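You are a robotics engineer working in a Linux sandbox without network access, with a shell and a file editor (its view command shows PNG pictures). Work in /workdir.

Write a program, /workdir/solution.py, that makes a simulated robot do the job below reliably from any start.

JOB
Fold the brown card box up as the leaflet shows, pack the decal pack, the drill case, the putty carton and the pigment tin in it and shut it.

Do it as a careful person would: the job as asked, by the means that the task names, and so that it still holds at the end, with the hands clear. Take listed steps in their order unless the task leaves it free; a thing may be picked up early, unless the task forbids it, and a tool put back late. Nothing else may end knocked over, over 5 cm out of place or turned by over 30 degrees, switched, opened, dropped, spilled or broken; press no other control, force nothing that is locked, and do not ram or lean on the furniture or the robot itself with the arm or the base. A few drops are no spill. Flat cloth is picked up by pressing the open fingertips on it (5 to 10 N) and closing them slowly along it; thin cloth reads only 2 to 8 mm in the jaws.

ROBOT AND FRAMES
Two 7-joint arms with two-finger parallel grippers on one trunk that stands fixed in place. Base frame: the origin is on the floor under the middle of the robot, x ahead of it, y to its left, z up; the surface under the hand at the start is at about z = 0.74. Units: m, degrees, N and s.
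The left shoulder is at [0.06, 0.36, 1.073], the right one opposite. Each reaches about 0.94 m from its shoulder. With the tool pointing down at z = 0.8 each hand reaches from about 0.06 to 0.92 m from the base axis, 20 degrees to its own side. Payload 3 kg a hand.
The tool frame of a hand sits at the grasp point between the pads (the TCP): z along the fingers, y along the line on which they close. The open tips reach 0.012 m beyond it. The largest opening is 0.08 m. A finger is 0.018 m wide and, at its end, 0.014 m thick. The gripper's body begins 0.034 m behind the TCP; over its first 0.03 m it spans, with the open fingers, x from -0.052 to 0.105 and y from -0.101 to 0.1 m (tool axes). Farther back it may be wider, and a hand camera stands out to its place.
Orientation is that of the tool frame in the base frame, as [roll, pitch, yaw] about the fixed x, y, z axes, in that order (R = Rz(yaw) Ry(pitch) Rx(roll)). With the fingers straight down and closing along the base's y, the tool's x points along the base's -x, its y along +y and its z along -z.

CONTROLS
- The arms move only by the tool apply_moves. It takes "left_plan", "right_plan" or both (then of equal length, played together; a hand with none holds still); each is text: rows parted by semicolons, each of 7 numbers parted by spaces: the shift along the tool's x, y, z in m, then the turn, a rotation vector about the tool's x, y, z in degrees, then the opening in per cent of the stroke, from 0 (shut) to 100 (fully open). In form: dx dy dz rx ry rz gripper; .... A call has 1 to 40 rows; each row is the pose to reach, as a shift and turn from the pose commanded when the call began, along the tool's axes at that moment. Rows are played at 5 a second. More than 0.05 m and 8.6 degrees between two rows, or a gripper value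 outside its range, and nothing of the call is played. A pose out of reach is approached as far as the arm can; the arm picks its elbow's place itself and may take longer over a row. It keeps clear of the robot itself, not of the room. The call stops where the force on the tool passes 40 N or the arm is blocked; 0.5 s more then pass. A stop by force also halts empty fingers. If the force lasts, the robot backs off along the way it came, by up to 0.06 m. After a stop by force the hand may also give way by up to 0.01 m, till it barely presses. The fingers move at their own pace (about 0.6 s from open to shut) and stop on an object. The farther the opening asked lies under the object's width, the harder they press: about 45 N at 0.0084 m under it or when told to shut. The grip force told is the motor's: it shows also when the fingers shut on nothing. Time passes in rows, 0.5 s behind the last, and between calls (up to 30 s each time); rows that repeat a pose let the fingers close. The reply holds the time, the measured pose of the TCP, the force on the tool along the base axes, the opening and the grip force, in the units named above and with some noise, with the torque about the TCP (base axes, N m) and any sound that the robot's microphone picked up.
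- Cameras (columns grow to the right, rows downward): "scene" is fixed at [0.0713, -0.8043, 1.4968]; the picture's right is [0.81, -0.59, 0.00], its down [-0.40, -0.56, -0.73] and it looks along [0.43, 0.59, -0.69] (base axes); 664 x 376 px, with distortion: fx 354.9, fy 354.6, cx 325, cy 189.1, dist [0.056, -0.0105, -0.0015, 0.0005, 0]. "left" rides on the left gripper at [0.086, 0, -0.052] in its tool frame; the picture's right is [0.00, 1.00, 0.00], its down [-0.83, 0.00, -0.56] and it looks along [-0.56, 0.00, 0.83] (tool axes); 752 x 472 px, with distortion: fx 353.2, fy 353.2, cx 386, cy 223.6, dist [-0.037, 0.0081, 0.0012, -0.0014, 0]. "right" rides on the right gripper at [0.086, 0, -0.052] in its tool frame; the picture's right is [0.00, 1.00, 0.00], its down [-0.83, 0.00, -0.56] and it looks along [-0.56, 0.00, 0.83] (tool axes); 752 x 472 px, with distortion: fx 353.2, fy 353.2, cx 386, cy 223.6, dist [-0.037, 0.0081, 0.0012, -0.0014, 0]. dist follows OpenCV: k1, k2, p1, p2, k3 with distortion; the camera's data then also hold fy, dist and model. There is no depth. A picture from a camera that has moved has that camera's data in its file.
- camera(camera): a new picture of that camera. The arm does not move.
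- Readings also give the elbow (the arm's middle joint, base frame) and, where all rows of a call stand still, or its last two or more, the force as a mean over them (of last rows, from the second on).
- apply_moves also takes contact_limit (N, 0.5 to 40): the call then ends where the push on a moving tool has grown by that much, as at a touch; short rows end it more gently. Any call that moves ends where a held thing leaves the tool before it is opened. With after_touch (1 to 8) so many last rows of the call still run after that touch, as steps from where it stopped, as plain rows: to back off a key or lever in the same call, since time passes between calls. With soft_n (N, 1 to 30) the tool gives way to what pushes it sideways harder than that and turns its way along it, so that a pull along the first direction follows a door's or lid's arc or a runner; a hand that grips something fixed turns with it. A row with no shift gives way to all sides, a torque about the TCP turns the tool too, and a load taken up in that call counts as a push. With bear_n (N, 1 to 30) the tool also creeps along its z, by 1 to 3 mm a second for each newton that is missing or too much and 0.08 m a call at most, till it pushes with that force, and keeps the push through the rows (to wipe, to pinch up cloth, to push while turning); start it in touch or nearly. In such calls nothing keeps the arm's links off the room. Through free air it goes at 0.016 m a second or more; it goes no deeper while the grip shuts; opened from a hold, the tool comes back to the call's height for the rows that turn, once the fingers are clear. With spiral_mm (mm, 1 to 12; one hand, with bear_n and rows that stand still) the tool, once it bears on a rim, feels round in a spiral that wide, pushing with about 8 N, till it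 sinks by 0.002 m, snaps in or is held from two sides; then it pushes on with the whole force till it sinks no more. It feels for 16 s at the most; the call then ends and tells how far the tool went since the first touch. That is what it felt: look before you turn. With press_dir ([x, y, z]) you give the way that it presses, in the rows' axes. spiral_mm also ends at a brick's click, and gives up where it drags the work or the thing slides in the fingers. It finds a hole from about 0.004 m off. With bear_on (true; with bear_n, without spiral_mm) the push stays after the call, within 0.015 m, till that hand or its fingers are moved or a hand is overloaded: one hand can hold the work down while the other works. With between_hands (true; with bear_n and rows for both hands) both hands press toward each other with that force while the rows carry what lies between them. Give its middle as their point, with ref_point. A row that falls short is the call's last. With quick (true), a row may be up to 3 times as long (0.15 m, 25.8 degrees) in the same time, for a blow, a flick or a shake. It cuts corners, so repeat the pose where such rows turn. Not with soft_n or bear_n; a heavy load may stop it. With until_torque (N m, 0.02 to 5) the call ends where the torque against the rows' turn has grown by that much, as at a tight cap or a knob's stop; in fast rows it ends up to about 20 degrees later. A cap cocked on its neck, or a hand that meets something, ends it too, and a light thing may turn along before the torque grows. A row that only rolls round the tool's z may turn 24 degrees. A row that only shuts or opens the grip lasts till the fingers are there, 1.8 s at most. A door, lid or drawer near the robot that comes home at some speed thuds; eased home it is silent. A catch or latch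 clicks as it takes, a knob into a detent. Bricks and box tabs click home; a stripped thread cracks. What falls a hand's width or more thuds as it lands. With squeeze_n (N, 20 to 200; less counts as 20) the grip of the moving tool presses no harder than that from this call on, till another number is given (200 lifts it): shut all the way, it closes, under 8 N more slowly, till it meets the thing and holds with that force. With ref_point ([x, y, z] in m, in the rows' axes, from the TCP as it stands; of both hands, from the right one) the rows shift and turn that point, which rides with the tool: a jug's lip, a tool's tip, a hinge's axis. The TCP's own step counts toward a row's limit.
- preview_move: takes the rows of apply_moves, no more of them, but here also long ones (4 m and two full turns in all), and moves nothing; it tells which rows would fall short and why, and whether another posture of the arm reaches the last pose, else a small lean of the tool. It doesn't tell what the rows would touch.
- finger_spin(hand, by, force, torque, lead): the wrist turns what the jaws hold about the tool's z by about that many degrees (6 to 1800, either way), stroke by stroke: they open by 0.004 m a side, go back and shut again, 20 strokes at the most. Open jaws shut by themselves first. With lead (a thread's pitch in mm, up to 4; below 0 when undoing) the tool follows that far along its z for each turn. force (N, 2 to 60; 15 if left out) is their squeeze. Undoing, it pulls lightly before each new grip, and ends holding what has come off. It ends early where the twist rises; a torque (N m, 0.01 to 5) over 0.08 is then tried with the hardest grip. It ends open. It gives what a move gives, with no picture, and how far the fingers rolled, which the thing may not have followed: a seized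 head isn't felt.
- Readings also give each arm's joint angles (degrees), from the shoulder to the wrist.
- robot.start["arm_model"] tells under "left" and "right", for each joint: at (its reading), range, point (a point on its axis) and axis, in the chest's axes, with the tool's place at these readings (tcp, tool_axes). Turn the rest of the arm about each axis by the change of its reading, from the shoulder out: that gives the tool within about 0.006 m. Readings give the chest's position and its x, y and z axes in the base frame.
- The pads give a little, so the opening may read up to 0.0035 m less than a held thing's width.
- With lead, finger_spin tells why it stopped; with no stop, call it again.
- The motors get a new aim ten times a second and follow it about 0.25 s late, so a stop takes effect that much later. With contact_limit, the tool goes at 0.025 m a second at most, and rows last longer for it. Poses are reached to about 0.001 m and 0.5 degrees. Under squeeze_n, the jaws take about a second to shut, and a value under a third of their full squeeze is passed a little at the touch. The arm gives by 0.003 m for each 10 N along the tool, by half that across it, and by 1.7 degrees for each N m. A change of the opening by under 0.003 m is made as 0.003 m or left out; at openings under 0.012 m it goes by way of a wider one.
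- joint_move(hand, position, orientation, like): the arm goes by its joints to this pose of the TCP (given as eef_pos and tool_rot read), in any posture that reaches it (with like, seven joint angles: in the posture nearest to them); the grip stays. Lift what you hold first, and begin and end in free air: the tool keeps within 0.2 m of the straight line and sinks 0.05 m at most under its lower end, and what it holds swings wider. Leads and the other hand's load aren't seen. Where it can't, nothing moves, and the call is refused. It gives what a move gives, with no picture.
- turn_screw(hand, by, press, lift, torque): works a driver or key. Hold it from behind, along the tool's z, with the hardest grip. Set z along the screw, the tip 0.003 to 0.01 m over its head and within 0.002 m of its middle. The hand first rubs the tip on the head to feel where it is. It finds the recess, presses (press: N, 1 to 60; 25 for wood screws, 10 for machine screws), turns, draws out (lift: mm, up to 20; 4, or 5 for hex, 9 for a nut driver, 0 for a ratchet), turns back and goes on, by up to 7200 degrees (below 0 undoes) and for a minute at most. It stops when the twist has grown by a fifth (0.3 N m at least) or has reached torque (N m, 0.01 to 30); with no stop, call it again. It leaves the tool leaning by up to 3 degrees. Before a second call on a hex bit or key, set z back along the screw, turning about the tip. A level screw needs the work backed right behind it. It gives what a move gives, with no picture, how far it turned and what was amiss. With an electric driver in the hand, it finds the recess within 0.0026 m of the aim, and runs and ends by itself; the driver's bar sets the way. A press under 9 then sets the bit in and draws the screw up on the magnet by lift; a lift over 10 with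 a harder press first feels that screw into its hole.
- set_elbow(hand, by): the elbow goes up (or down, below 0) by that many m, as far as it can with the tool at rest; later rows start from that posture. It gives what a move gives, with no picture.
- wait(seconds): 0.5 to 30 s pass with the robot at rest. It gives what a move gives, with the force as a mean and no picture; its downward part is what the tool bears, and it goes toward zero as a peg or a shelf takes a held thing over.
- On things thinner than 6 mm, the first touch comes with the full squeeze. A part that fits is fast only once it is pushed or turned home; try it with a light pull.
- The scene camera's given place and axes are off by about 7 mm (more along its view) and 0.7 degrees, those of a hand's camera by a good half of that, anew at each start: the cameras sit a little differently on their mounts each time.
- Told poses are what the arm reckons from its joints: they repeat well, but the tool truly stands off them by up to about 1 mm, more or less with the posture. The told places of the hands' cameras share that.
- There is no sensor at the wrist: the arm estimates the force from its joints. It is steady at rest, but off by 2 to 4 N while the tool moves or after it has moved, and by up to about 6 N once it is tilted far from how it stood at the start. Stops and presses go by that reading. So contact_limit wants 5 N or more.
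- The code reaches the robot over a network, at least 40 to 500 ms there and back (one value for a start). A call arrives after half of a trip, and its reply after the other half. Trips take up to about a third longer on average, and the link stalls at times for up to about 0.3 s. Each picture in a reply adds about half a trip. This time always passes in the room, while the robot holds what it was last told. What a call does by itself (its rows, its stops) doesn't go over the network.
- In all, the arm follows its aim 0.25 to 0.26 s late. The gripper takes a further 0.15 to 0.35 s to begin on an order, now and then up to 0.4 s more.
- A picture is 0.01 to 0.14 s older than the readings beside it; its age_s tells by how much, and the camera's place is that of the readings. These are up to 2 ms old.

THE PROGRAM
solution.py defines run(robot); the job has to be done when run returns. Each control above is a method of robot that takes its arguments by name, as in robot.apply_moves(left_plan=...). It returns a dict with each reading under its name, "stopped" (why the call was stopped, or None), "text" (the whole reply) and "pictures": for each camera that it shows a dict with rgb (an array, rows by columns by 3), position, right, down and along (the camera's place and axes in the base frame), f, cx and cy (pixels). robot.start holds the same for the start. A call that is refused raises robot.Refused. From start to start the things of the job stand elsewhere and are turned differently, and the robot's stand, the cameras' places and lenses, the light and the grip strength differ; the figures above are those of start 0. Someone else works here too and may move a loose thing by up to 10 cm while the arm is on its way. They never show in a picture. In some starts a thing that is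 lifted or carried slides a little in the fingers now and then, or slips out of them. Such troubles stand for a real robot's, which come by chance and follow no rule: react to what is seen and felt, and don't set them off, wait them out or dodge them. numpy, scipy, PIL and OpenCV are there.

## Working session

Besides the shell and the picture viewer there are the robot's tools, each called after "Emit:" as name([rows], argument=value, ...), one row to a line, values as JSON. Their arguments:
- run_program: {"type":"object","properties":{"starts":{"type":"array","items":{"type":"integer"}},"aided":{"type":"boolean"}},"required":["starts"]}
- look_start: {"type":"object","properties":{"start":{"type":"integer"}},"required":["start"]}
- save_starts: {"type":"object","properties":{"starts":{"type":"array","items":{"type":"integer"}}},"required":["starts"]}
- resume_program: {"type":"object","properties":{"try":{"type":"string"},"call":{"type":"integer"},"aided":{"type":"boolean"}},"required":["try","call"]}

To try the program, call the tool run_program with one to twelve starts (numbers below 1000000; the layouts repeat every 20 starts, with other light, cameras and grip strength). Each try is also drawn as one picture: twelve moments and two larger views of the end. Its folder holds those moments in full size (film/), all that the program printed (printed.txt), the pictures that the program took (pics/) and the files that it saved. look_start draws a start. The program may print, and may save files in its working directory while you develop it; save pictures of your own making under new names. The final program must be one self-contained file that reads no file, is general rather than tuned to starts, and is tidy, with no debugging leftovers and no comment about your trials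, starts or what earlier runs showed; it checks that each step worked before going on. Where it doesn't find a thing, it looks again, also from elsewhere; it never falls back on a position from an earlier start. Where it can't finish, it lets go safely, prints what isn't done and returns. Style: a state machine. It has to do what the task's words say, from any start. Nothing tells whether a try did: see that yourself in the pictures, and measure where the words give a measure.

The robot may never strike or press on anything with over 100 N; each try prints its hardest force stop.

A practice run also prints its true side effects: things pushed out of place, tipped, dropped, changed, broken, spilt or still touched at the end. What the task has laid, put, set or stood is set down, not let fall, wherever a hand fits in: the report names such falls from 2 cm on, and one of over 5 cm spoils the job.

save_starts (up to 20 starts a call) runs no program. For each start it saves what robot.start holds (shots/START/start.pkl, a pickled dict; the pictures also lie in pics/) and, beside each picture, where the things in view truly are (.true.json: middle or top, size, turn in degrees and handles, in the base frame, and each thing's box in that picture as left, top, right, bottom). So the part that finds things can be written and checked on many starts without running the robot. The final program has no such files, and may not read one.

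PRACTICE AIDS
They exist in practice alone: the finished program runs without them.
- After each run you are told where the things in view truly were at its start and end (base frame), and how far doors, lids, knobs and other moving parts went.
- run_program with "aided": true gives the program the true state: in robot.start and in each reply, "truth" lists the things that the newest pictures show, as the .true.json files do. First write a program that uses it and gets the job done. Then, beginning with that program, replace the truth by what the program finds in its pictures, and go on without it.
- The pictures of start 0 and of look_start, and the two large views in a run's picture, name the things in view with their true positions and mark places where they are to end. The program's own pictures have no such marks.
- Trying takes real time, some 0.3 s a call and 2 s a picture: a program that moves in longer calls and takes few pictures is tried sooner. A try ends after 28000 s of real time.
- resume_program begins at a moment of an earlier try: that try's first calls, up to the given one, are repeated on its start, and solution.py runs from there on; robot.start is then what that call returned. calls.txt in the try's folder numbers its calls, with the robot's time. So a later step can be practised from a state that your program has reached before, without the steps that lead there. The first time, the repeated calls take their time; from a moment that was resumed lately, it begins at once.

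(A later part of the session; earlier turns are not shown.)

```bash
cd /workdir && cat src/f_job.py
```

```text
LID_STEPS = ("wing", "flap", "back wall")
# The least angles at which panels count as folded.
LEAST = {"side crease": 8, "side wall": 77, "back ear": 72, "front ear": 72, "wing": 72, "flap": 30, "back wall": 25}
# Where the left and the right hand look down on the table from.
SURVEYS = [((555, 170), (555, -230)), ((480, 60), (480, -400)), ((640, 260), (640, -140))]


class Job:
    """The state machine: each state is a method that gives the name of the next state."""

    def __init__(self, robot):
        self.robot = robot
        self.arms = Arms(robot)
        self.hands, self.eyes = Folder(self.arms), Eyes(robot, self.arms)
        self.todo = STEPS + [(name, 0) for name in ITEMS] + [("lid", 0), ("lid press", 0)]
        self.done, self.tries, self.tried = [], Counter(), False
        self.table, self.views = None, []
        self.opener, self.holder, self.clicks = "right", None, 0
        self.load, self.slots = None, {}

    def run(self):
        state, troubles = "survey", 0
        while state != "end":
            try:
                state = getattr(self, state)()
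            except (Trouble, self.robot.Refused) as trouble:
                print("%s: %s" % (state, trouble))
                troubles += 1
                state = "end" if state == "leave" else "back_off" if troubles < 25 else "leave"
        if self.todo:
            print("Not done: " + ", ".join(dict.fromkeys(name for name, _ in self.todo)))
        else:
            print("The box is folded, packed and shut.")

    @property
    def box(self):
        return self.hands.box

    @property
    def worker(self):
        """The hand that does the step at hand."""
        if len(self.done) < 2:
            return self.opener
        return "right" if self.todo[0][0] in ("side crease", "side wall", "back ear") + LID_STEPS else "left"

    @property
    def slope(self):
        """How steeply the inner wall stands."""
        return sum(self.eyes.angles[key] for key in family(("front wall", 0)))

    def move(self, hand, ways, **options):
        self.arms.move(**{hand: ways}, **options)

    # Looking

    def look(self, *hands):
        for hand in hands:
            if self.arms.tip(hand)[2] > TABLE + 155:
                self.arms.untwist(hand)
        self.arms.settle(*hands)
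        self.views = self.eyes.look(*hands, carrying=bool(self.load))
        return self.views

    def locate(self, views, widely=False):
        """Finds the box in these pictures and reads the panels that the last try may have moved."""
        find = self.eyes.search if widely else self.eyes.locate
        box = find(views, self.box, outcome(self.todo[0]) if self.tried else {})
        self.hands.box = box or self.box
        return bool(box)

    def sight(self):
        return self.eyes.sight(self.views, self.box, self.table)

    def watching(self, hand):
        """The way from which a hand looks at the step at hand."""
        name, side = self.todo[0]
        if ("back wall", 0) in self.done or name == "back wall" and self.tried:
            return self.hands.watch(hand, 60) if hand == "left" else self.hands.astride(34, 0, 240)
        if name in LID_STEPS:
            return self.hands.watch(hand, 250, height=160) if hand == "right" else self.hands.watch(hand, 70)
        if name == "side crease" and hand == self.worker:
            return self.hands.watch(hand, 120, 70 * side)
        return self.hands.watch(hand, 70, 40 * side) if hand == self.worker else self.hands.watch(hand, 190, height=170, lean=8)

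    def watch(self, hand):
        """Has one hand look at the box; tells whether it lies about where it did."""
        self.move(hand, [self.watching(hand)], roughly=True)
        return self.locate(self.look(hand))

    def stand_back(self):
        """Takes both hands off the box and up to where they see it."""
        self.arms.move(**{hand: self.hands.let_go(hand) + [self.watching(hand)] for hand in HANDS}, roughly=True)
        self.holder = None

    def overview(self, spots):
        """Has the left hand, or both, look down from high over these spots."""
        ways = {hand: [self.arms.shifted(hand, (0, 0, max(0, TABLE + 350 - self.arms.aim[hand][0][2]))),
                       BASE.way((*spot, 460), (-1, 0), (34, 0), gap=80, rest=1)] for hand, spot in zip(HANDS, spots)}
        self.arms.move(**ways, roughly=True)
        return self.look(*ways)

    def seek(self, name):
        """Finds a thing to pack and looks at it from close by."""
        lookouts = [spots[:1] for spots in SURVEYS] + [[(self.box.x, self.box.y + 60)], 90, 180, 250]
        for _ in range(12):
            thing = self.eyes.things.get(name)
            if thing:
                over = Frame(thing.frame.x, thing.frame.y, 135) if thing.solid.round else handy(thing.frame)
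                self.move("left", [over.way((0, 0, 140), (1, 0), gap=60, rest=1)], roughly=True)
            elif not lookouts:
                break
            elif isinstance(lookout := lookouts.pop(0), list):
                self.overview(lookout)
            elif self.eyes.store:
                over = Frame(self.eyes.store.x, self.eyes.store.y, lookout)
                self.move("left", [over.way((40, 0, 200), (1, 0), gap=80, rest=1)], roughly=True)
            self.look("left")
            if name not in self.sight():
                self.eyes.things.pop(name, None)
            elif thing and self.eyes.things[name].frame.near(thing.frame, 25):
                return self.eyes.things[name]
        raise Trouble("the %s is not to be seen" % name)

    def made(self, step):
        """Whether the last pictures show a step done."""
        (name, side), angles = step, self.eyes.angles
        front, lid = angles["front wall", 0], angles["back wall", 0] + angles["lid", 0]
        if name in ITEMS:
            if name not in self.slots or name not in self.sight():
                return False
            thing = self.eyes.things[name]
            return thing.frame.near(self.box.beside(*self.slots[name]), 12) and body_room(*thing, [], self.box) > -4
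        if name == "front wall":
            return front > 33 and self.slope > 78
        if name == "inner wall":
            return front > 83 and angles["inner wall", 0] > 60 and (self.clicks >= 2 or self.tries[step] > 1)
        if name.startswith("lid"):
            return lid > (155 if name == "lid" else 173)
        return angles[("side wall", side) if name == "side crease" else step] > LEAST[name]

    # The states

    def survey(self):
        """Finds the flat blank and maps the table."""
        seen = [self.eyes.view(self.robot.start["pictures"][hand], hand)
                for hand in HANDS if hand in self.robot.start["pictures"] and not self.views]
        for spots in SURVEYS:
            seen += self.overview(spots)
            self.hands.box, score = max((find_blank([view]) for view in self.views), key=lambda found: found[1])
            if score > 0.6 and self.locate(self.views):
                self.table = Table(seen, self.box)
                self.sight()
                self.choose_opener()
                return "find_box"
        raise Trouble("the flat box is not to be seen")

    def choose_opener(self):
        self.opener, side = first_wall(self.table, self.box)
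        self.todo[:4] = [(name, side * each) for name, each in STEPS[:4]]

    def find_box(self):
        """Looks at the box with both hands clear of it, and from farther up where it is not as expected."""
        self.stand_back()
        if self.locate(self.look(*HANDS)):
            return "check"
        self.tries["search"] += 1
        if not (self.locate(self.views, widely=True) or any(self.locate(self.overview(spots), widely=True) for spots in SURVEYS)):
            raise Trouble("the box is not to be seen")
        if not self.done and not self.tried:
            self.choose_opener()
        return "find_box" if self.tries["search"] < 10 else "leave"

    def check(self):
        """Sees whether the step that was tried has worked, and goes on to the next one or tries again."""
        step = self.todo[0]
        if self.tried and self.made(step):
            self.done.append(self.todo.pop(0))
            if not step[0].startswith("side"):
                self.eyes.angles |= {key: angle for key, (angle, low, high) in outcome(step).items() if high - low > 20}
        elif self.tried and len(self.views) < 2 and step[0] not in ITEMS:
            return "find_box"
        elif self.tried and (step[0] == "inner wall" and self.slope < 125 or step[0] == "lid press" and not self.made(self.done[-1])):
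            self.todo.insert(0, self.done.pop())
        self.tried = False
        if not self.todo:
            return "leave"
        self.tries[self.todo[0]] += 1
        name = self.todo[0][0]
        if self.tries[self.todo[0]] > 7:
            return "leave"
        return "pick" if name in ITEMS else "shut" if name.startswith("lid") else "grip" if name in LID_STEPS else "place"

    def place(self):
        """Slides the card to where the hands have room for the step."""
        walls = [side for name, side in self.done if name == "side wall"]
        place = walls and self.tries["slide", self.todo[0]] < 3 and work_place(self.table, self.box, self.todo)
        if not place:
            return "hold"
        self.tries["slide", self.todo[0]] += 1
        hand, side, path = slide_plan(self.table, self.box, place, walls)
        other = OTHER[hand]
        self.stand_back()
        away = -OUTWARD[other]
        aside = max(away * frame.to_base((side * 92, 0, 0))[1] for frame in path + [self.box]) + 290
        self.move(other, [BASE.way((480, away * aside, 230), (0, away), gap=80)], roughly=True)
        self.hands.slide(hand, side, path)
        self.tries[self.todo[0]] -= 1
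        return "find_box"

    def hold(self):
        """Has the idle hand hold the card down, and looks where it then lies."""
        (name, side), worker, holder = self.todo[0], self.worker, OTHER[self.worker]
        if self.holder == worker:
            self.stand_back()
            if not self.locate(self.look(*HANDS)):
                return "find_box"
        if self.holder != holder:
            self.hands.hold(holder, *((side * (22 if self.done else -30), 59, 23, 28) if name == "side crease" else (0, 150, 15, 26)
                                      if name in ("side wall", "back ear") else (0, 205, 15, 21)))
            self.holder = holder
            if not self.watch(worker):
                return "find_box"
        return "fold"

    def grip(self):
        """Takes the tray by its front wall and brings it to where the lid can be worked."""
        place = work_place(self.table, self.box, self.todo)
        if self.holder != "left" or place:
            if self.holder != "left":
                self.hands.grip_tray()
                self.holder = "left"
            self.move("right", self.hands.let_go("right") + [self.watching("right")], roughly=True)
            if place:
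                self.hands.shift_tray(place, self.watching)
            if not self.locate(self.look("right")):
                raise Trouble("the lid is not where the grip should have it")
        return "fold"

    def fold(self):
        """Folds one panel, then looks at it."""
        (name, side), worker, hands = self.todo[0], self.worker, self.hands
        self.tried = True
        if name == "side crease":
            hands.side_crease(worker, side)
        elif name == "side wall":
            hands.side_wall(worker, side, self.eyes.angles["side wall", side])
        elif name.endswith("ear"):
            hands.ear(worker, side)
        elif name == "front wall":
            hands.front_wall(self.eyes.angles["front wall", 0], self.slope)
        elif name == "inner wall":
            self.clicks += hands.inner_wall(self.slope)
        elif name == "wing":
            hands.wing(side)
        elif name == "flap":
            hands.flap()
        else:
            hands.back_wall()
            hands.free_tray()
        return "check" if name not in ("side crease", "side wall", "back wall") and self.watch(worker) else "find_box"

    def pick(self):
        """Grips a thing and lifts it. One that lies too close to another is first moved aside."""
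        name = self.todo[0][0]
        thing = self.seek(name)
        solid, others = thing.solid, [other for other in self.eyes.things.values() if other is not thing]
        room, grip, along, slack = best_grip(thing, others, self.box)
        height = solid.support + solid.height - 8
        if in_box(self.box, thing.frame) and (room < -1 or self.made(self.todo[0])):
            self.done.append(self.todo.pop(0))
            return "find_box"
        spot = room < 0.5 and solid.length < 70 and free_spot(thing, others, self.box, self.table)
        if spot:
            grip = handy(thing.frame.beside(0, 0, 90))
            self.load = Load(Frame(spot.x, spot.y, grip.yaw), height, 0)
            self.hands.take(grip, height, solid.length, 10)
            self.eyes.things[name] = Thing(spot, solid)
            self.unload()
            return "check"
        self.load = Load(grip, height, along)
        self.hands.take(grip, height, solid.width, slack)
        return "put"

    def put(self):
        """Carries the thing over the box, makes sure that this is still there, and sets the thing down in it."""
        name, before = self.todo[0][0], self.box
        others = [thing for each, thing in self.eyes.things.items() if each != name and in_box(self.box, thing.frame)]
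        slot = free_slot(name, self.load.along, others, self.box)
        grip = slot.beside(self.load.along, 0)
        self.move("left", [grip.way((0, 0, 130), (1, 0), step=35, rest=1)], carrying=True)
        if not self.locate(self.look("left")) or not self.box.near(before, 7):
            raise Trouble("the box has been moved")
        self.hands.box = before
        self.slots[name], self.tried = before.from_base(slot.origin)[:2], True
        self.hands.set_down(grip, FLOOR + ITEMS[name].size[2] - 8)
        self.eyes.things[name], self.load = Thing(slot, Solid(name, FLOOR)), None
        return "check" if self.watch("left") else "find_box"

    def shut(self):
        """Brings the lid over and tucks its flap in, or presses it home."""
        self.tried = True
        if self.todo[0][0] == "lid":
            self.hands.shut()
        else:
            self.hands.press_lid()
        return "find_box"

    def unload(self):
        """Sets what the left hand holds down where it came from or was meant to go."""
        load, self.load = self.load, None
        if load and self.arms.gap("left") > 10 and self.arms.reading["left_finger_force"] > 8:
            self.arms.settle("left")
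            self.move("left", [self.arms.shifted("left", (0, 0, TABLE + 120 - self.arms.tip("left")[2]), step=15)], carrying=True)
            self.hands.set_down(load.grip, load.height)

    def clear_hands(self):
        """Opens the fingers a little and draws each hand back and up, the one that holds the box last."""
        crowded = "other arm" in self.arms.heard
        self.unload()
        for hand in sorted(HANDS, key=lambda each: each == self.holder) * 2:
            self.arms.settle(hand)
            point, axes = self.arms.aim[hand]
            if point[2] < TABLE + 120:
                toward = (self.arms.tip(OTHER[hand]) - point) * (1, 1, 0)
                back = np.array([0, 0, 1]) if axes[:, 2] @ toward < 0 else -axes[:, 2]
                slack = 30 if self.todo and self.todo[0][0] == "front wall" else 12
                self.move(hand, [Way(point, axes, min(80, self.arms.gap(hand) + slack), rest=2), Way(point + 20 * back, axes, step=7),
                                 Way(point + 80 * back, axes, step=20)], roughly=True, squeeze_n=200)
        self.holder = None
        if crowded:
            self.arms.move(**{hand: [self.arms.shifted(hand, (0, -100 * OUTWARD[hand], 0), step=25)] for hand in HANDS}, roughly=True)

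    def back_off(self):
        self.clear_hands()
        return "find_box" if self.table else "survey"

    def leave(self):
        self.clear_hands()
        return "end"
```

```bash
cd /workdir && cat src/d_plan.py src/e_look.py src/dev.py e27.py e28.py e29.py lg.sh mk.sh; tail -3 src/c_fold.py
```

```text
BASE = Frame(0, 0, 0)
MIDDLE = np.array([0, 58, 0])
LID = [(x * side, y) for side in (-1, 1) for x, y in ((92, -72), (92, 0), (92, 72), (132, 185), (132, 236), (70, 302))] + [
    (0, y) for y in range(-72, 303, 62)]
STRIP = LID + [(x * side, y) for side in (-1, 1) for x, y in ((45, -185), (86, -182), (50, -130), (105, -128))]
BLANK = STRIP + [(x * side, y) for side in (-1, 1) for x, y in ((135, -127), (144, -108), (144, -55), (144, 0), (144, 55), (144, 108))]
EAR_ROOM = [(165, 25), (205, 100), (205, 160)]
STEPS = [("side crease", 1), ("side wall", 1), ("side crease", -1), ("side wall", -1),
         ("back ear", -1), ("back ear", 1), ("front ear", 1), ("front ear", -1),
         ("front wall", 0), ("inner wall", 0), ("wing", 1), ("wing", -1), ("flap", 0), ("back wall", 0)]


def needs(step, side):
    """The spots of the box's frame that have to be free for a step, and those over which each wrist comes."""
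    tray = LID + [(x, -170) for x in (-90, 0, 90)]
    if step == "side crease":
        return BLANK + [(side * 245, 30), (side * 245, 75), (side * 165, 160)], {"right": [(side * 155, 52)], "left": [(0, -140)]}
    if step == "side wall":
        return BLANK + [(side * 192, 10), (side * 192, 45), (0, -240)], {"right": [(side * 122, 25)], "left": [(0, -207)]}
    if step == "back ear":
        return STRIP + [(side * x, y) for x, y in EAR_ROOM] + [(0, -240)], {"right": [(side * 145, 115)], "left": [(0, -207)]}
    if step == "front ear":
        return STRIP + [(side * x, -y) for x, y in EAR_ROOM], {"right": [(0, 260)], "left": [(side * 145, -115)]}
    if step in ("front wall", "inner wall"):
        return STRIP + [(0, -210)], {"right": [(0, 260)], "left": [(0, 32)]}
    if step == "wing":
        return tray + [(side * 200, 195), (side * 200, 235)], {"right": [(side * 190, 215), (0, 215)], "left": [(0, -60)]}
    return tray + [(0, 380)], {"right": [(0, 215), (0, 400)], "left": [(-50, 0), (0, -220)]}


def spread(x, y, yaw, spots):
    """Where spots of the box come to lie for many places of it at once."""
    x, y, yaw = (np.asarray(value, float)[..., None] for value in (x, y, yaw))
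    along, across = np.array(spots, float).T
    return np.stack([x + cos(yaw) * along - sin(yaw) * across, y + sin(yaw) * along + cos(yaw) * across], -1)


def strain(hand, spots):
    """By how much spots are too near to a shoulder or too far from it."""
    reach = np.linalg.norm(spots - SHOULDERS[hand], axis=-1)
    return np.maximum(np.maximum(310 - reach, reach - 765), 0)


def work_place(table, box, steps):
    """A place for the box that suits the first of these steps and, less so, the next; None where it lies well enough."""
    def cost(step, *place):
        room, wrists = needs(*step)
        borne = [(60, -72), (60, 72), (50, -150), (50, 170)] + [(step[1] * 140, 55)] * (step[0] == "side crease")
        tight = np.maximum(18 - table.clearance(spread(*place, room)).min(-1), 0)
        over = np.maximum(12 - table.inside(spread(*place, borne)).min(-1), 0)
        reach = sum(strain(hand, spread(*place, wrists[hand])).max(-1) for hand in HANDS)
        return (tight ** 2 + over ** 2) / 10 + (reach / 6) ** 2 + (wrap(place[2] - 183) / 13) ** 4

    x, y, yaw = places = np.meshgrid(np.arange(340, 700, 5), np.arange(-380, 40, 10), np.arange(162, 205, 3))
    first = cost(steps[0], *places)
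    if cost(steps[0], box.x, box.y, box.yaw) < first.min() + 4:
        return None
    costs = 3 * first + sum(np.minimum(cost(step, *places), 6) for step in steps[1:5] if step in STEPS)
    costs += (np.hypot(x - box.x, y - box.y) / 120) ** 2 + (np.hypot(x - 530, y + 130) / 120) ** 2 + ((yaw - 182) / 12) ** 2
    return Frame(*(values.flat[costs.argmin()] for values in places))


def first_wall(table, box):
    """The side wall that is easiest to fold where the blank lies, and the hand for it."""
    def cost(hand, side):
        place, end = (box.x, box.y, box.yaw), end_of(hand, box.yaw)
        room = table.clearance(spread(*place, [(side * 245, 30 * end), (side * 245, 75 * end)]))
        wrists = {hand: [(side * 155, 52 * end), (side * 65, 25 * end)], OTHER[hand]: [(side * -30, -140 * end), (0, -207 * end)]}
        reach = sum(strain(each, spread(*place, wrists[each])).max() for each in HANDS)
        return 3 * max(18 - room.min(), 0) + reach / 2 + 15 * (hand == "left") + 2 * (side * cos(box.yaw) > 0)

    return min(product(HANDS, (1, -1)), key=lambda choice: cost(*choice))


def slide_plan(table, box, place, sides):
    """How to take the card to a new place by a side wall: the hand, the wall and the frames to pass.

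    The frames lie on a bow that keeps the card off the things around.
    """
    first, last, best = box.to_base(MIDDLE)[:2], place.to_base(MIDDLE)[:2], (np.inf,)
    swing = wrap(place.yaw - box.yaw)
    outline = [(x, y) for x, y in BLANK if not (y < 130 and abs(x) > 110 and np.sign(x) in sides)]
    for swing in [swing] + [swing - 360 * np.sign(swing)] * int(abs(swing) > 150):
        for bow in product(range(-120, 121, 20), repeat=2):
            length = np.linalg.norm(last - first) + 3 * np.linalg.norm(bow) + 3.3 * abs(swing)
            steps = np.linspace(0, 1, int(length / 22) + 3)
            yaws = box.yaw + swing * steps
            middles = first + np.outer(steps, last - first) + np.outer(4 * steps * (1 - steps), bow)
            poses = *(middles - spread(0, 0, yaws, [MIDDLE[:2]])[:, 0]).T, yaws
            tight = np.maximum(15 - table.clearance(spread(*poses, outline)).min(1), 0)
            over = np.maximum(60 - table.inside(middles), 0)
            for hand, side in product(HANDS, sides):
                reach = strain(hand, spread(*poses, [(side * 92, 0)])[:, 0])
                body = 2 * np.maximum(-table.clearance(spread(*poses, [(side * 165, 0)])[:, 0]), 0) * (side * cos(yaws) > 0)
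                cost = np.sum(tight ** 2 + over ** 2 + body ** 2 + (reach / 2) ** 2) + length + 100 * (hand == "left") - side
                if cost < best[0]:
                    best = cost, hand, side, [Frame(*pose) for pose in zip(*poses)][1:]
    return best[1:]


def outcome(step):
    """The panels that a step moves, each with the angle that it should leave and the range in which it may lie instead."""
    name, side = step
    wall = "side wall", side
    if name == "side crease":
        return {wall: (17, 0, 100)}
    if name == "side wall":
        return {wall: (87, 0, 120), ("back ear", side): (-14, -36, 20), ("front ear", side): (-14, -36, 20)}
    if name.endswith("ear"):
        return {step: (94, -30, 130), wall: (87, 78, 96)}
    if name in ("front wall", "inner wall"):
        front, top, inner = (48, 48, 5) if name == "front wall" else (90, 79, 100)
        return {("front wall", 0): (front, 0, 90), ("wall top", 0): (top, 0, 100), ("inner wall", 0): (inner, 0, 105)} | {
            ("side wall", each): (88, 83, 91) for each in (-1, 1)}
    if name == "lid press":
        return {("back wall", 0): (88, 80, 92), ("lid", 0): (94, 60, 96)}
    if name == "lid":
        return {("back wall", 0): (88, 30, 92), step: (93, 0, 96), ("flap", 0): (87, 10, 100)}
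    return {step: {"wing": (100, 0, 130), "flap": (52, 0, 100), "back wall": (41, 0, 90)}[name]} if step in PANELS else {}


class Eyes:
    """Takes the pictures and keeps what they have shown: the panels' angles and where the things to pack lie."""

    def __init__(self, robot, arms):
        self.robot, self.arms = robot, arms
        self.fixes, self.groups = {hand: np.zeros(6) for hand in HANDS}, []
        self.angles = dict.fromkeys(PANELS, 0.0)
        self.things, self.store = {}, None      # store: about the middle of the board

    def view(self, picture, hand, carrying=False):
        return View(picture, hand, {each: (self.arms.pose(each), self.arms.gap(each)) for each in HANDS}, self.fixes, carrying)

    def look(self, *hands, carrying=False):
        return [self.view(self.robot.camera(camera=hand)["pictures"][hand], hand, carrying) for hand in hands]

    def expected(self, loose):
        return self.angles | {key: limits[0] for key, limits in loose.items()}

    def sure_part(self, loose):
        """The card without the edges of the panels that may lie at any angle."""
        return Card(self.expected(loose),
                    [member for key, (_, low, high) in loose.items() if high - low > 20 for member in family(key)])

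    def size_up(self, view, box, card):
        """vote() for a camera whose mount isn't known yet. Moves the camera along its view till the card has the right size."""
        def trial(depth):
            fix[2] = depth
            return vote([view], vote([view], box, card, 14, 2)[0], card, 4, 1.5)

        fix = self.fixes[view.hand]
        before, trials = fix[2], {depth: trial(depth) for depth in (fix[2], *range(-18, 19, 4))}
        best = max(trials, key=lambda depth: trials[depth][1] - 0.1 * abs(depth))
        fix[2] = best if trials[best][2] > 0.105 else before
        return trials[best]

    def locate(self, views, box, loose):
        """The frame of the box if it shows near this one, else None. Reads the angles of the loose panels."""
        card = self.sure_part(loose)
        box = vote(views, vote(views, box, card, 22, 6)[0], card, 4, 1.5)[0]
        guesses = [read_angles(views, box, start, loose) for start in (self.expected(loose), self.angles)]
        angles = read_angles(views, box, max(guesses, key=lambda guess: guess[1])[0], loose)[0]
        card, found = Card(angles), []
        for view in views:
            own, total, mean = vote([view], box, card, 4, 1.5) if len(self.groups) > 1 else self.size_up(view, box, card)
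            if total > 6 and mean > 0.105:
                found.append((view, edge_marks(view, own, card)))
        if not found:
            return None
        self.angles = angles
        if len(found) < 2 or len(self.groups) > 6:
            return fit([(box, found)])[0]
        if len(self.groups) == 1 and not loose and self.groups[0][0].near(box, 12):
            found += self.groups.pop()[1]
        groups = self.groups + [(box, found)]
        self.groups = [(frame, marks) for frame, (_, marks) in zip(fit(groups, HANDS), groups)]
        return self.groups[-1][0]

    def search(self, views, box, loose):
        """The frame of the box if it shows anywhere around this one, else None."""
        card, shifts = self.sure_part(loose), np.arange(-120, 121, 48)
        trials = [vote(views, Frame(box.x + x, box.y + y, box.yaw + yaw), card, 25, 6)
                  for x, y, yaw in product(shifts, shifts, range(-36, 37, 12))]
        trials = [vote(views, frame, card, 6, 3) for frame, _, _ in sorted(trials, key=lambda trial: -trial[1])[:12]]
        return self.locate(views, max(trials, key=lambda trial: trial[1])[0], loose)

    def sight(self, views, box, table):
        """Notes where the things to pack show in these pictures. Gives the names of those that do."""
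        def possible(view, frame):
            hidden = card.hides(box.from_base([frame.to_base((0, 0, 21))]), box.from_base(view.eye))[0]
            return not hidden and (self.store is None or frame.near(self.store, 190) or table.clearance(frame.origin[None])[0] > 0)

        card, seen = Card(self.angles), []
        for name in ITEMS:
            known = [self.things[name].frame] if name in self.things else []
            found = [(*fit_solid(view, frame, Solid(name, FLOOR if in_box(box, frame) else BOARD)), view) for view in views
                     for frame in colour_spots(view, name) + known if possible(view, frame)]
            frame, score, view = max(found, key=lambda each: each[1], default=(None, 0, None))
            if score > (0.4 if known and frame and not frame.near(known[0], 25) else 0.24):
                solid = Solid(name, support_under(view, frame, Solid(name, BOARD), box))
                self.things[name] = Thing(fit_solid(view, frame, solid)[0], solid)
                seen.append(name)
            if self.store is None and len(self.things) > 1:
                self.store = Frame(*np.mean([thing.frame.origin[:2] for thing in self.things.values()], 0), 0)
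        return seen


import pickle
np.set_printoptions(precision=1, suppress=True, linewidth=200)
SHORT = {'right side': 'S+', 'left side': 'S-', 'right back ear': 'eb+', 'left back ear': 'eb-', 'right front ear': 'ef+',
         'left front ear': 'ef-', 'front wall': 'F', 'wall top': 'T', 'inner wall': 'I', 'back wall': 'B', 'lid': 'L',
         'right lid wing': 'w+', 'left lid wing': 'w-', 'lid flap': 'fl'}


class Spy:
    """Wraps the robot: logs replies, keeps the truth and the pictures."""

    def __init__(s, robot):
        s.robot, s.start, s.Refused, s.T, s.seen, s.pics, s.n = robot, robot.start, robot.Refused, {}, [], [], 0
        s.state, s.log, s.tag = {}, [], ''
        s.note(robot.start)
        for h in HANDS:
            if h in robot.start.get('pictures', {}): s.keep(robot.start, h)

    def note(s, r):
        s.seen = []
        for t in r.get('truth') or []:
            n = t['name'].replace('brown card box ', ''); s.T[n] = t; s.seen.append(n)
        if 'left_eef_pos' in r: s.state = {k: v for k, v in r.items() if k not in ('pictures', 'text', 'truth')}

    def keep(s, r, cam):
        p = dict(r['pictures'][cam]); p.update(cam=cam, state=s.state, truth=r.get('truth'), tag='%d %s' % (s.n, s.tag), **{k: s.__dict__.get(k) for k in ('done', 'box', 'tried', 'fixes')}); p['all'] = dict(s.T)
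        s.pics.append(p)

    def say(s, *a): s.log.append(' '.join(map(str, a)))

    def __getattr__(s, name):
        def call(**a):
            r = getattr(s.robot, name)(**a); s.n += 1; s.note(r)
            if name == 'camera': s.keep(r, a['camera'])
            else:
                extra = [l[:130] for l in r['text'].split('\n') if l and not l.startswith(('time_s', 'left_', 'right_', 'chest', 'left joints', 'right joints'))
                         and 'changed by as much' not in l and 'stops so far' not in l]
                if extra: s.say('   >>', s.n, extra)
            return r
        return call

    def save(s):
        pickle.dump(s.pics, open('views.pkl', 'wb')); open('log.txt', 'w').write('\n'.join(s.log) + '\n')

    def frame(s):
        t = s.T['brown card box']; f = Frame(1000 * t['centre'][0], 1000 * t['centre'][1], t['yaw'])
        P = np.array([f.from_base(1000 * np.array(s.T[n]['centre'])) for n in ('brown card box', 'lid', 'lid flap', 'back wall', 'front wall', 'wall top', 'inner wall') if n in s.seen] or [(0, 0, 0)])
        if np.ptp(P[:, 1]) < 90: return f
        k, c = np.polyfit(P[:, 1], P[:, 0], 1)
        return Frame(*f.to_base((c, 0, 0))[:2], f.yaw - np.clip(np.degrees(k), -.5, .5))

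    def show(s, tag, arms, box, hands=HANDS):
        o = '#%d %.0fs %s' % (s.n, arms.reading['time_s'], tag)
        last = s.__dict__.setdefault('last', {})
        for h in hands:
            now = np.r_[arms.tip(h), arms.gap(h), arms.force(h) / 2]
            if h not in last or np.abs(now - last[h]).max() > 1.6:
                last[h] = now
                o += ' %s%s g%.0f F%s' % (h[0], box.from_base(arms.tip(h)).round(0).astype(int), arms.gap(h), (box.axes.T @ arms.force(h)).round(0).astype(int))
        for n in SHORT:
            if n in s.seen and abs(s.T[n]['now'] - last.get(n, 0)) > 1.9:
                last[n] = s.T[n]['now']; o += ' %s=%.0f' % (SHORT[n], last[n])
        if 'brown card box' in s.seen:
            b = s.T['brown card box']; t = s.frame(); now = np.r_[box.from_base(t.origin)[:2], wrap(t.yaw - box.yaw)]
            if np.abs(now - last.get('box', 99)).max() > 1.1 or b['tilt'] > 2:
                last['box'] = now; o += ' | box %s %s' % (now, b['tilt'] or '')
        if 'box leaflet' in s.T:
            now = 1000 * np.array(s.T['box leaflet']['centre'][:2])
            if np.abs(now - last.setdefault('leaf', now)).max() > 2: o += ' !!LEAFLET %s' % (now - last['leaf']); last['leaf'] = now
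        s.say(o.replace('   ', ' ').replace('  ', ' ').replace('[ ', '['))


LR = {1: 'right ', -1: 'left ', 0: ''}
STOP = ''


def hinge_name(k):
    return {'side wall': LR[k[1]] + 'side', 'wing': LR[k[1]] + 'lid wing', 'flap': 'lid flap'}.get(k[0], LR[k[1]] + k[0])


class Dev(Job):
    """The job with a log; the truth is only logged."""

    def __init__(s, robot):
        s.spy = Spy(robot); Job.__init__(s, s.spy)
        for name in ('survey', 'find_box', 'place', 'hold', 'grip', 'fold', 'pick', 'put', 'shut', 'back_off', 'leave'):
            def wrapped(name=name):
                s.spy.tag = '%s %s' % (name, s.todo[:1]); s.spy.done = list(s.done)
                if s.todo and s.todo[0][0] == STOP: return 'end'
                if name in ('fold', 'pick', 'shut', 'back_off', 'leave'): s.spy.say('==', s.spy.tag, s.box and np.int32([s.box.x, s.box.y, s.box.yaw]))
                try: return getattr(Job, name)(s)
                except Trouble as e: s.spy.say('!!', e); s.box and s.hands.note('trouble'); raise
            setattr(s, name, wrapped)

    def look(s, *hands):
        s.spy.box, s.spy.tried, s.spy.fixes = s.box and (s.box.x, s.box.y, s.box.yaw), s.tried, dict(s.eyes.fixes)
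        before = [list(s.arms.reading[h + '_joint angles']) for h in hands]; views = Job.look(s, *hands)
        for h, q in zip(hands, before):
            if abs(q[2] - s.arms.reading[h + '_joint angles'][2]) > 3: s.spy.say('untwist', h, np.int32(q), np.int32(s.arms.reading[h + '_joint angles']))
        return views

    def locate(s, views, widely=False):
        ok = Job.locate(s, views, widely); s.hands.note(s.spy.tag.split()[0] + ' seen' * ok + ' !!LOST' * (not ok))
        bad = ['%s %.0f/%.0f' % (SHORT[hinge_name(k)], s.eyes.angles[k], s.spy.T[hinge_name(k)]['now']) for k in (outcome(s.todo[0]) if s.tried else ())
               if hinge_name(k) in s.spy.seen and abs(s.eyes.angles[k] - s.spy.T[hinge_name(k)]['now']) > 4]
        if bad: s.spy.say('  misread', *bad)
        return ok

    def made(s, step):
        ok = Job.made(s, step)
        if not ok: s.spy.say('!! not made', step, s.clicks, {SHORT[hinge_name(k)]: round(s.eyes.angles[k]) for k in outcome(step)})
        return ok

    def sight(s):
        seen = Job.sight(s); o = ''
        for n in seen:
            if n in s.spy.T:
                t, e = s.spy.T[n], s.eyes.things[n]
                o += ' %s%s%.0f z%d/%.0f' % (n[:3], e.frame.from_base(1000 * np.array(t['centre']))[:2].round(), 0 if e.solid.round else wrap(t['yaw'] - e.frame.yaw, 180), e.solid.support, 1000 * t['foot_top_z'][0] - 740)
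        s.spy.say('  sight', o.replace('.', '') or seen); return seen


def run(robot):
    d = Dev(robot)
    try: d.run()
    finally: d.spy.save()

OFF = (0, 0, 0)
def run(robot):
    spy = Spy(robot); arms = Arms(spy); h = Folder(arms)
    spy.camera(camera='left'); spy.camera(camera='right')
    h.box = spy.frame().beside(*OFF); h.note('start')
    get = lambda: [spy.T.get(n, {}).get('now', 0) for n in ('front wall', 'wall top', 'inner wall')]
    try:
        F, T, I = get()
        if F < 33:
            h.front_wall(F, F + T + I); h.move(left=[h.watch('left', 70)]); spy.camera(camera='left'); h.box = spy.frame().beside(*OFF); h.note('rest')
        if arms.tip('right')[2] > TABLE + 50:
            h.hold('right', 0, 205, 15, 21); h.box = spy.frame().beside(*OFF)
        spy.say('clicks', h.inner_wall(sum(get())), arms.reading['left_finger_force']); h.note('inner')
    except Trouble as e: spy.say('!!', e); h.note('trouble')
    finally: print('\n'.join(l[:150] for l in spy.log))

OFF = (0, 0, 0)
def run(robot):
    spy = Spy(robot); arms = Arms(spy); h = Folder(arms)
    spy.camera(camera='left'); spy.camera(camera='right')
    h.box = spy.frame().beside(*OFF); h.note('start')
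    def note(tag):
        spy.say(tag, np.array(h.pad_off('left', at, 0, 0)), h.box.axes.T @ arms.force('left'), h.box.axes.T @ arms.force('right'), [spy.T.get(n, {}).get('now') for n in ('lid', 'back wall', 'front wall', 'wall top', 'inner wall')], h.box.from_base(spy.frame().origin)[1].round(1))
    try:
        at = h.pad((0, -71.5), (0, -1), (1, 0))
        clear = h.feel_table("left", at, 119); note('clear')
        h.move(left=[at(102.5, clear, step=2.8)]); note('push')
        for s, z in ((102, 2.5), (101.2, 8), (99.5, 16), (96.5, 25), (92, 35), (86.5, 42)):
            h.move(left=[at(s, clear + z)]); note((s, z))
    except Trouble as e: spy.say('!!', e); h.note('trouble')
    finally: print('\n'.join(l[:150] for l in spy.log))
#!/bin/sh
# lg.sh RUN START [tail]
grep -v ^fit runs/$1_start$2/log.txt | sed 's/ (the readings are from.*//; s/the force on the tool passed its limit at//' | cut -c1-200 | tail -${3:-200}
#!/bin/sh
cat src/[a-f]_*.py src/dev.py $1 > solution.py

    def note(self, tag):
        self.arms.robot.show(tag, self.arms, self.box)
```

```bash
cd /workdir && ./lg.sh 084 76 | grep -n -B6 -A3 '!!' | cut -c1-170 | head -90
```

```text
1-#3 2s survey seen l[68 -356 461] g80 F[-2 2 -1] r[-122 -3 460] g80 F[2 1 0] | box [1.5 -0.1 0.2] 
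2-  sight  dec[2 0]3 z8/8 dri[ 0 -0]1 z8/8 pig[1 3]0 z8/8 put[2 1]-1 z8/8
3-#6 17s find_box seen l[-2 -189 171] g80 F[2 0 1] r[69 122 191] g80 F[0 1 1] | box [0.3 0.4 -0.1] 
4-#11 27s hold seen l[-30 -50 7] g80 F[-5 6 30] r[70 121 190] g80 F[1 0 0]
5-== fold [('side crease', 1)] [ 445 -174  151]
6-   >> 12 ['right hand out of reach, approached as far as the arm can: row 3 (row 3: joint 2, 4 at its end (1 is at the shoulder); short by 0.']
7:!! a move ended early (out of reach)
8-#12 30s trouble r[142 127 155] g0 F[0 2 1]
9-== back_off [('side crease', 1)] [ 445 -174  151]
10-untwist right [-40 -80  72 162  63  86 -85] [ 31 -31  -7 168 -11  49 -28]
11-#18 40s find_box seen l[-6 -184 170] g80 F[1 2 -1] r[67 125 191] g80 F[-1 0 1]
12:!! not made ('side crease', 1) 0 {'S+': 1}
13-#22 50s hold seen l[-30 -51 7] g80 F[-3 7 26] r[71 121 190] g80 F[0 -1 0]
14-== fold [('side crease', 1)] [ 444 -167  152]
15-   >> 23 ['right hand out of reach, approached as far as the arm can: row 3 (row 3: joint 2, 4 at its end (1 is at the shoulder); short by 0.']
16:!! a move ended early (out of reach)
17-#23 55s trouble r[144 128 155] g0 F[0 1 0]
18-== back_off [('side crease', 1)] [ 444 -167  152]
19-untwist right [-40 -80  73 162  63  86 -85] [ 31 -30  -6 168 -10  49 -29]
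20-#29 65s find_box seen l[-3 -186 170] g80 F[-2 1 -1] r[69 124 189] g80 F[1 1 1]
21:!! not made ('side crease', 1) 0 {'S+': -1}
22-#34 75s hold seen l[-30 -51 7] g80 F[-5 8 30] r[70 120 190] g80 F[0 2 1]
23-== fold [('side crease', 1)] [ 444 -161  152]
24-   >> 35 ['right hand out of reach, approached as far as the arm can: row 3 (row 3: joint 2, 4 at its end (1 is at the shoulder); short by 0.']
25:!! a move ended early (out of reach)
26-#35 80s trouble r[147 129 154] g0 F[1 3 1]
27-== back_off [('side crease', 1)] [ 444 -161  152]
28-untwist left [  0  21  35 118  -6  43 -78] [ 27  18   7 118   8  43 -89]
29-untwist right [-39 -80  73 161  63  86 -83] [ 31 -29  -5 167 -10  48 -27]
30-#42 92s find_box seen l[-6 -186 170] g80 F[-1 2 -1] r[68 124 190] g80 F[2 0 1]
31:!! not made ('side crease', 1) 0 {'S+': 1}
32-#47 102s hold seen l[-30 -51 7] g80 F[-4 6 30] r[71 121 190] g80 F[2 1 1]
33-== fold [('side crease', 1)] [ 444 -156  152]
34-   >> 48 ['right hand out of reach, approached as far as the arm can: row 5 (row 5: joint 2, 4 at its end (1 is at the shoulder); short by 0.']
35:!! a move ended early (out of reach)
36-#48 107s trouble r[152 128 152] g0 F[0 0 1]
37-== back_off [('side crease', 1)] [ 444 -156  152]
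38-untwist right [-39 -80  73 161  63  86 -84] [ 32 -29  -5 167  -9  48 -28]
39-#54 117s find_box seen l[-4 -185 171] g80 F[-1 1 0] r[66 125 191] g80 F[-1 0 2]
40:!! not made ('side crease', 1) 0 {'S+': 1}
41-#58 127s hold seen l[-30 -51 6] g80 F[-4 6 25] r[71 120 190] g80 F[0 -1 0]
42-== fold [('side crease', 1)] [ 444 -150  153]
43-   >> 59 ['right hand out of reach, approached as far as the arm can: row 5 (row 5: joint 2, 4 at its end (1 is at the shoulder); short by 0.']
44:!! a move ended early (out of reach)
45-#59 132s trouble r[152 128 141] g0 F[2 1 0]
46-== back_off [('side crease', 1)] [ 444 -150  153]
47-untwist right [-39 -81  73 161  64  87 -84] [ 32 -29  -4 167  -9  48 -27]
48-#65 142s find_box seen l[-4 -186 170] g80 F[0 1 -1] r[68 124 191] g80 F[0 1 0]
49:!! not made ('side crease', 1) 0 {'S+': 1}
50-#69 151s hold seen l[-29 -51 7] g80 F[-2 6 26] r[71 120 190] g80 F[0 2 0]
51-== fold [('side crease', 1)] [ 444 -145  153]
52-#71 159s lag 0.2 top 2.8 r[152 56 3] g0 F[2 2 10]
53-#72 162s pushed r[157 56 1] g0 F[14 3 7]
54-#73 164s up l[-31 -53 6] g80 F[-7 4 25] r[139 57 36] g0 F[14 5 5] S+=42 | box [-2.9 -2. 1.4] 
55-   >> 74 ['right hand out of reach, approached as far as the arm can: row 5 (row 5: joint 4 at its end (1 is at the shoulder); short by 0.033']
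56:!! a move ended early (out of reach)
57-#74 166s trouble r[168 129 70] g0 F[3 3 -1] S+=16
58-== back_off [('side crease', 1)] [ 444 -145  153]
59-   >> 75 ['right hand out of reach, approached as far as the arm can: row 5 (row 5: joint 4 at its end (1 is at the shoulder); short by 0.007']
```

```bash
cd /workdir && ./lg.sh 084 74 400 | cut -c1-170 | head -75
```

```text
#3 2s survey seen l[-95 -447 460] g80 F[1 -4 -1] r[-20 -54 460] g80 F[0 0 0] | box [-4.1 -2. 0.2] 
  sight  dec[3 2]-2 z8/8 dri[3 1]-1 z8/8 pig[ 1 -3]0 z8/8
#6 18s find_box seen l[5 -187 169] g80 F[-1 0 -3] r[75 123 190] g80 F[1 0 0] | box [1.4 0.6 -0. ] 
#11 29s hold seen l[-30 -50 7] g80 F[-3 5 25] r[70 120 190] g80 F[2 0 0]
== fold [('side crease', 1)] [ 550 -282  191]
#13 34s lag 0.0 top 2.7 r[152 55 3] g0 F[3 -1 9]
#14 37s pushed r[159 55 1] g0 F[17 -1 6]
   >> 15 ['stopped in row 3 (left hand):  40 N
!! a move ended early (stopped in row 3 (left hand):  40 N
#15 39s trouble l[-31 -52 7] g80 F[-1 -1 1] r[158 55 1] g0 F[2 1 0] | box [-0.1 -1.6 0.6] 
== back_off [('side crease', 1)] [ 550 -282  191]
#22 53s find_box seen l[4 -189 171] g80 F[0 1 -1] r[78 121 191] g80 F[2 0 0] | box [1.5 0.8 -0.1] 
!! not made ('side crease', 1) 0 {'S+': 1}
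#27 65s hold seen l[-30 -50 7] g80 F[-2 6 24] r[70 120 190] g80 F[1 0 -1]
== fold [('side crease', 1)] [ 556 -279  192]
#29 70s lag -0.4 top 2.4 r[152 54 3] g0 F[3 -1 8]
#30 73s pushed r[158 54 1] g0 F[18 1 8]
   >> 31 ['stopped in row 2 (left hand):  40 N
!! a move ended early (stopped in row 2 (left hand):  40 N
#31 75s trouble l[-31 -52 7] g80 F[-2 -1 1] r[156 54 1] g0 F[0 0 0] | box [-1.3 -1.2 0.8] 
== back_off [('side crease', 1)] [ 556 -279  192]
#38 88s find_box seen l[4 -189 170] g80 F[0 1 -2] r[78 121 189] g80 F[3 -1 0] | box [1.6 1. -0. ] 
!! not made ('side crease', 1) 0 {'S+': 1}
#43 101s hold seen l[-31 -51 7] g80 F[-6 7 24] r[70 119 191] g80 F[2 0 -1]
== fold [('side crease', 1)] [ 562 -276  193]
#45 106s lag -0.3 top 2.8 r[152 55 3] g0 F[4 0 9]
#46 110s pushed r[159 55 1] g0 F[16 0 4]
   >> 47 ['stopped in row 8 (left hand):  40 N
!! a move ended early (stopped in row 8 (left hand):  40 N
#47 112s trouble l[-32 -53 7] g80 F[-1 1 1] r[149 56 23] g0 F[1 0 0] S+=10 | box [-4.6 -1.5 1.4] 
== back_off [('side crease', 1)] [ 562 -276  193]
#54 126s find_box seen l[1 -188 171] g80 F[0 1 -2] r[79 120 189] g80 F[0 -2 1] | box [1.5 0.3 -0.1] 
#59 138s hold seen l[0 -141 6] g80 F[-3 5 25] r[41 69 191] g80 F[2 0 1]
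== fold [('side wall', 1)] [ 568 -273  194]
#61 145s over l[-1 -142 5] g80 F[-3 2 23] r[25 25 39] g80 F[7 0 3] S+=135 | box [-0.9 -0.4 0.5] 
#62 147s over r[22 25 36] g80 F[12 0 8] S+=140 eb+=-6 ef+=-6
#63 148s over r[21 25 34] g80 F[16 -2 14] S+=144 eb+=-14 ef+=-14
#64 150s over r[19 25 31] g80 F[18 -1 20] S+=148 eb+=-23 ef+=-23
#65 155s held r[16 25 28] g80 F[11 0 9] S+=155 eb+=-51 ef+=-50
#69 159s find_box seen l[-2 -187 169] g80 F[-2 0 0] r[41 74 190] g80 F[2 0 0] S+=90 eb+=-22 ef+=-22 | box [1.7 0.8 -0.1] 
#72 176s handle l[-8 -355 230] g80 F[-1 -1 -1] r[93 -1 28] g3 F[2 1 0]
#73 181s slid r[93 0 28] g3 F[2 1 1]
untwist left [  8  12  34 131  -2  32 -43] [ 36  10   6 131   8  32 -51]
#78 187s find_box seen l[0 -190 171] g80 F[2 2 -2] r[-70 119 190] g80 F[1 0 -1]
#83 199s hold seen l[-22 -52 7] g80 F[-2 5 28]
== fold [('side crease', -1)] [ 465 -210  182]
#85 206s lag -1.0 top 2.7 r[-152 56 3] g0 F[4 2 7]
#86 209s pushed r[-156 56 2] g0 F[-6 -1 1]
#87 212s up r[-139 56 38] g0 F[-6 3 3] S-=44
#88 214s rest r[-145 131 130] g0 F[2 1 -1] S-=18
#91 218s find_box seen l[-2 -188 170] g80 F[-1 1 -2] r[-73 122 190] g80 F[1 0 -1]
#96 232s hold seen l[0 -141 6] g80 F[-2 4 26] r[-39 70 190] g80 F[2 0 -1]
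== fold [('side wall', -1)] [ 463 -208  182]
#98 241s over r[-25 25 39] g80 F[-4 0 2] S-=135
#99 243s over r[-23 24 37] g80 F[-4 -1 7] S-=138 eb-=-4 ef-=-4
#100 245s over r[-21 25 35] g80 F[-5 1 12] S-=142 eb-=-9 ef-=-9
#101 246s over r[-20 24 33] g80 F[-3 1 18] S-=145 eb-=-17 ef-=-17
#102 251s held r[-18 24 31] g80 F[-1 0 15] S-=149 eb-=-30 ef-=-30
#106 256s find_box seen l[-2 -185 169] g80 F[-1 1 -2] r[-42 75 189] g80 F[0 -2 -1] S-=88 eb-=-12 ef-=-12
#111 274s hold seen l[0 -142 5] g80 F[-5 5 25] r[-40 70 190] g80 F[1 -1 0]
== fold [('back ear', -1)] [ 460 -204  183]
#113 288s pinched r[-87 40 20] g16 F[2 0 0] S-=84 eb-=164
untwist right [ 54  -4 -41 143 -16  42 -67] [ 12  -3   0 143 -11  41 -71]
#117 296s fold seen r[-40 70 190] g80 F[1 0 0] eb-=96
#120 308s handle l[-36 -284 231] g80 F[0 1 -1] r[92 0 28] g3 F[0 1 0] | box [0.6 -2.1 -0. ] 
#121 311s slid r[91 0 28] g3 F[2 0 0]
#125 315s find_box seen l[1 -187 171] g80 F[0 -1 -1] r[42 73 190] g80 F[1 -1 0] | box [1.6 0.5 -0. ] 
#130 326s hold seen l[0 -141 5] g80 F[-3 5 26] r[40 69 190] g80 F[1 0 1]
== fold [('back ear', 1)] [ 495 -207  189]
#132 340s pinched r[87 40 21] g15 F[2 1 -1] eb+=163
#135 346s fold seen r[40 71 191] g80 F[3 2 0] S+=87 eb+=95
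untwist right [  26    1  -32  141   13   40 -115] [   1    1   -7  141   12   40 -114]
#139 355s hold seen l[38 -69 190] g80 F[-2 0 -1] r[-1 192 170] g80 F[2 -1 -1]
#143 364s hold seen l[40 -69 190] g80 F[0 -1 -2] r[0 196 5] g80 F[-2 -1 18]
== fold [('front ear', 1)] [ 493 -204  189]
```

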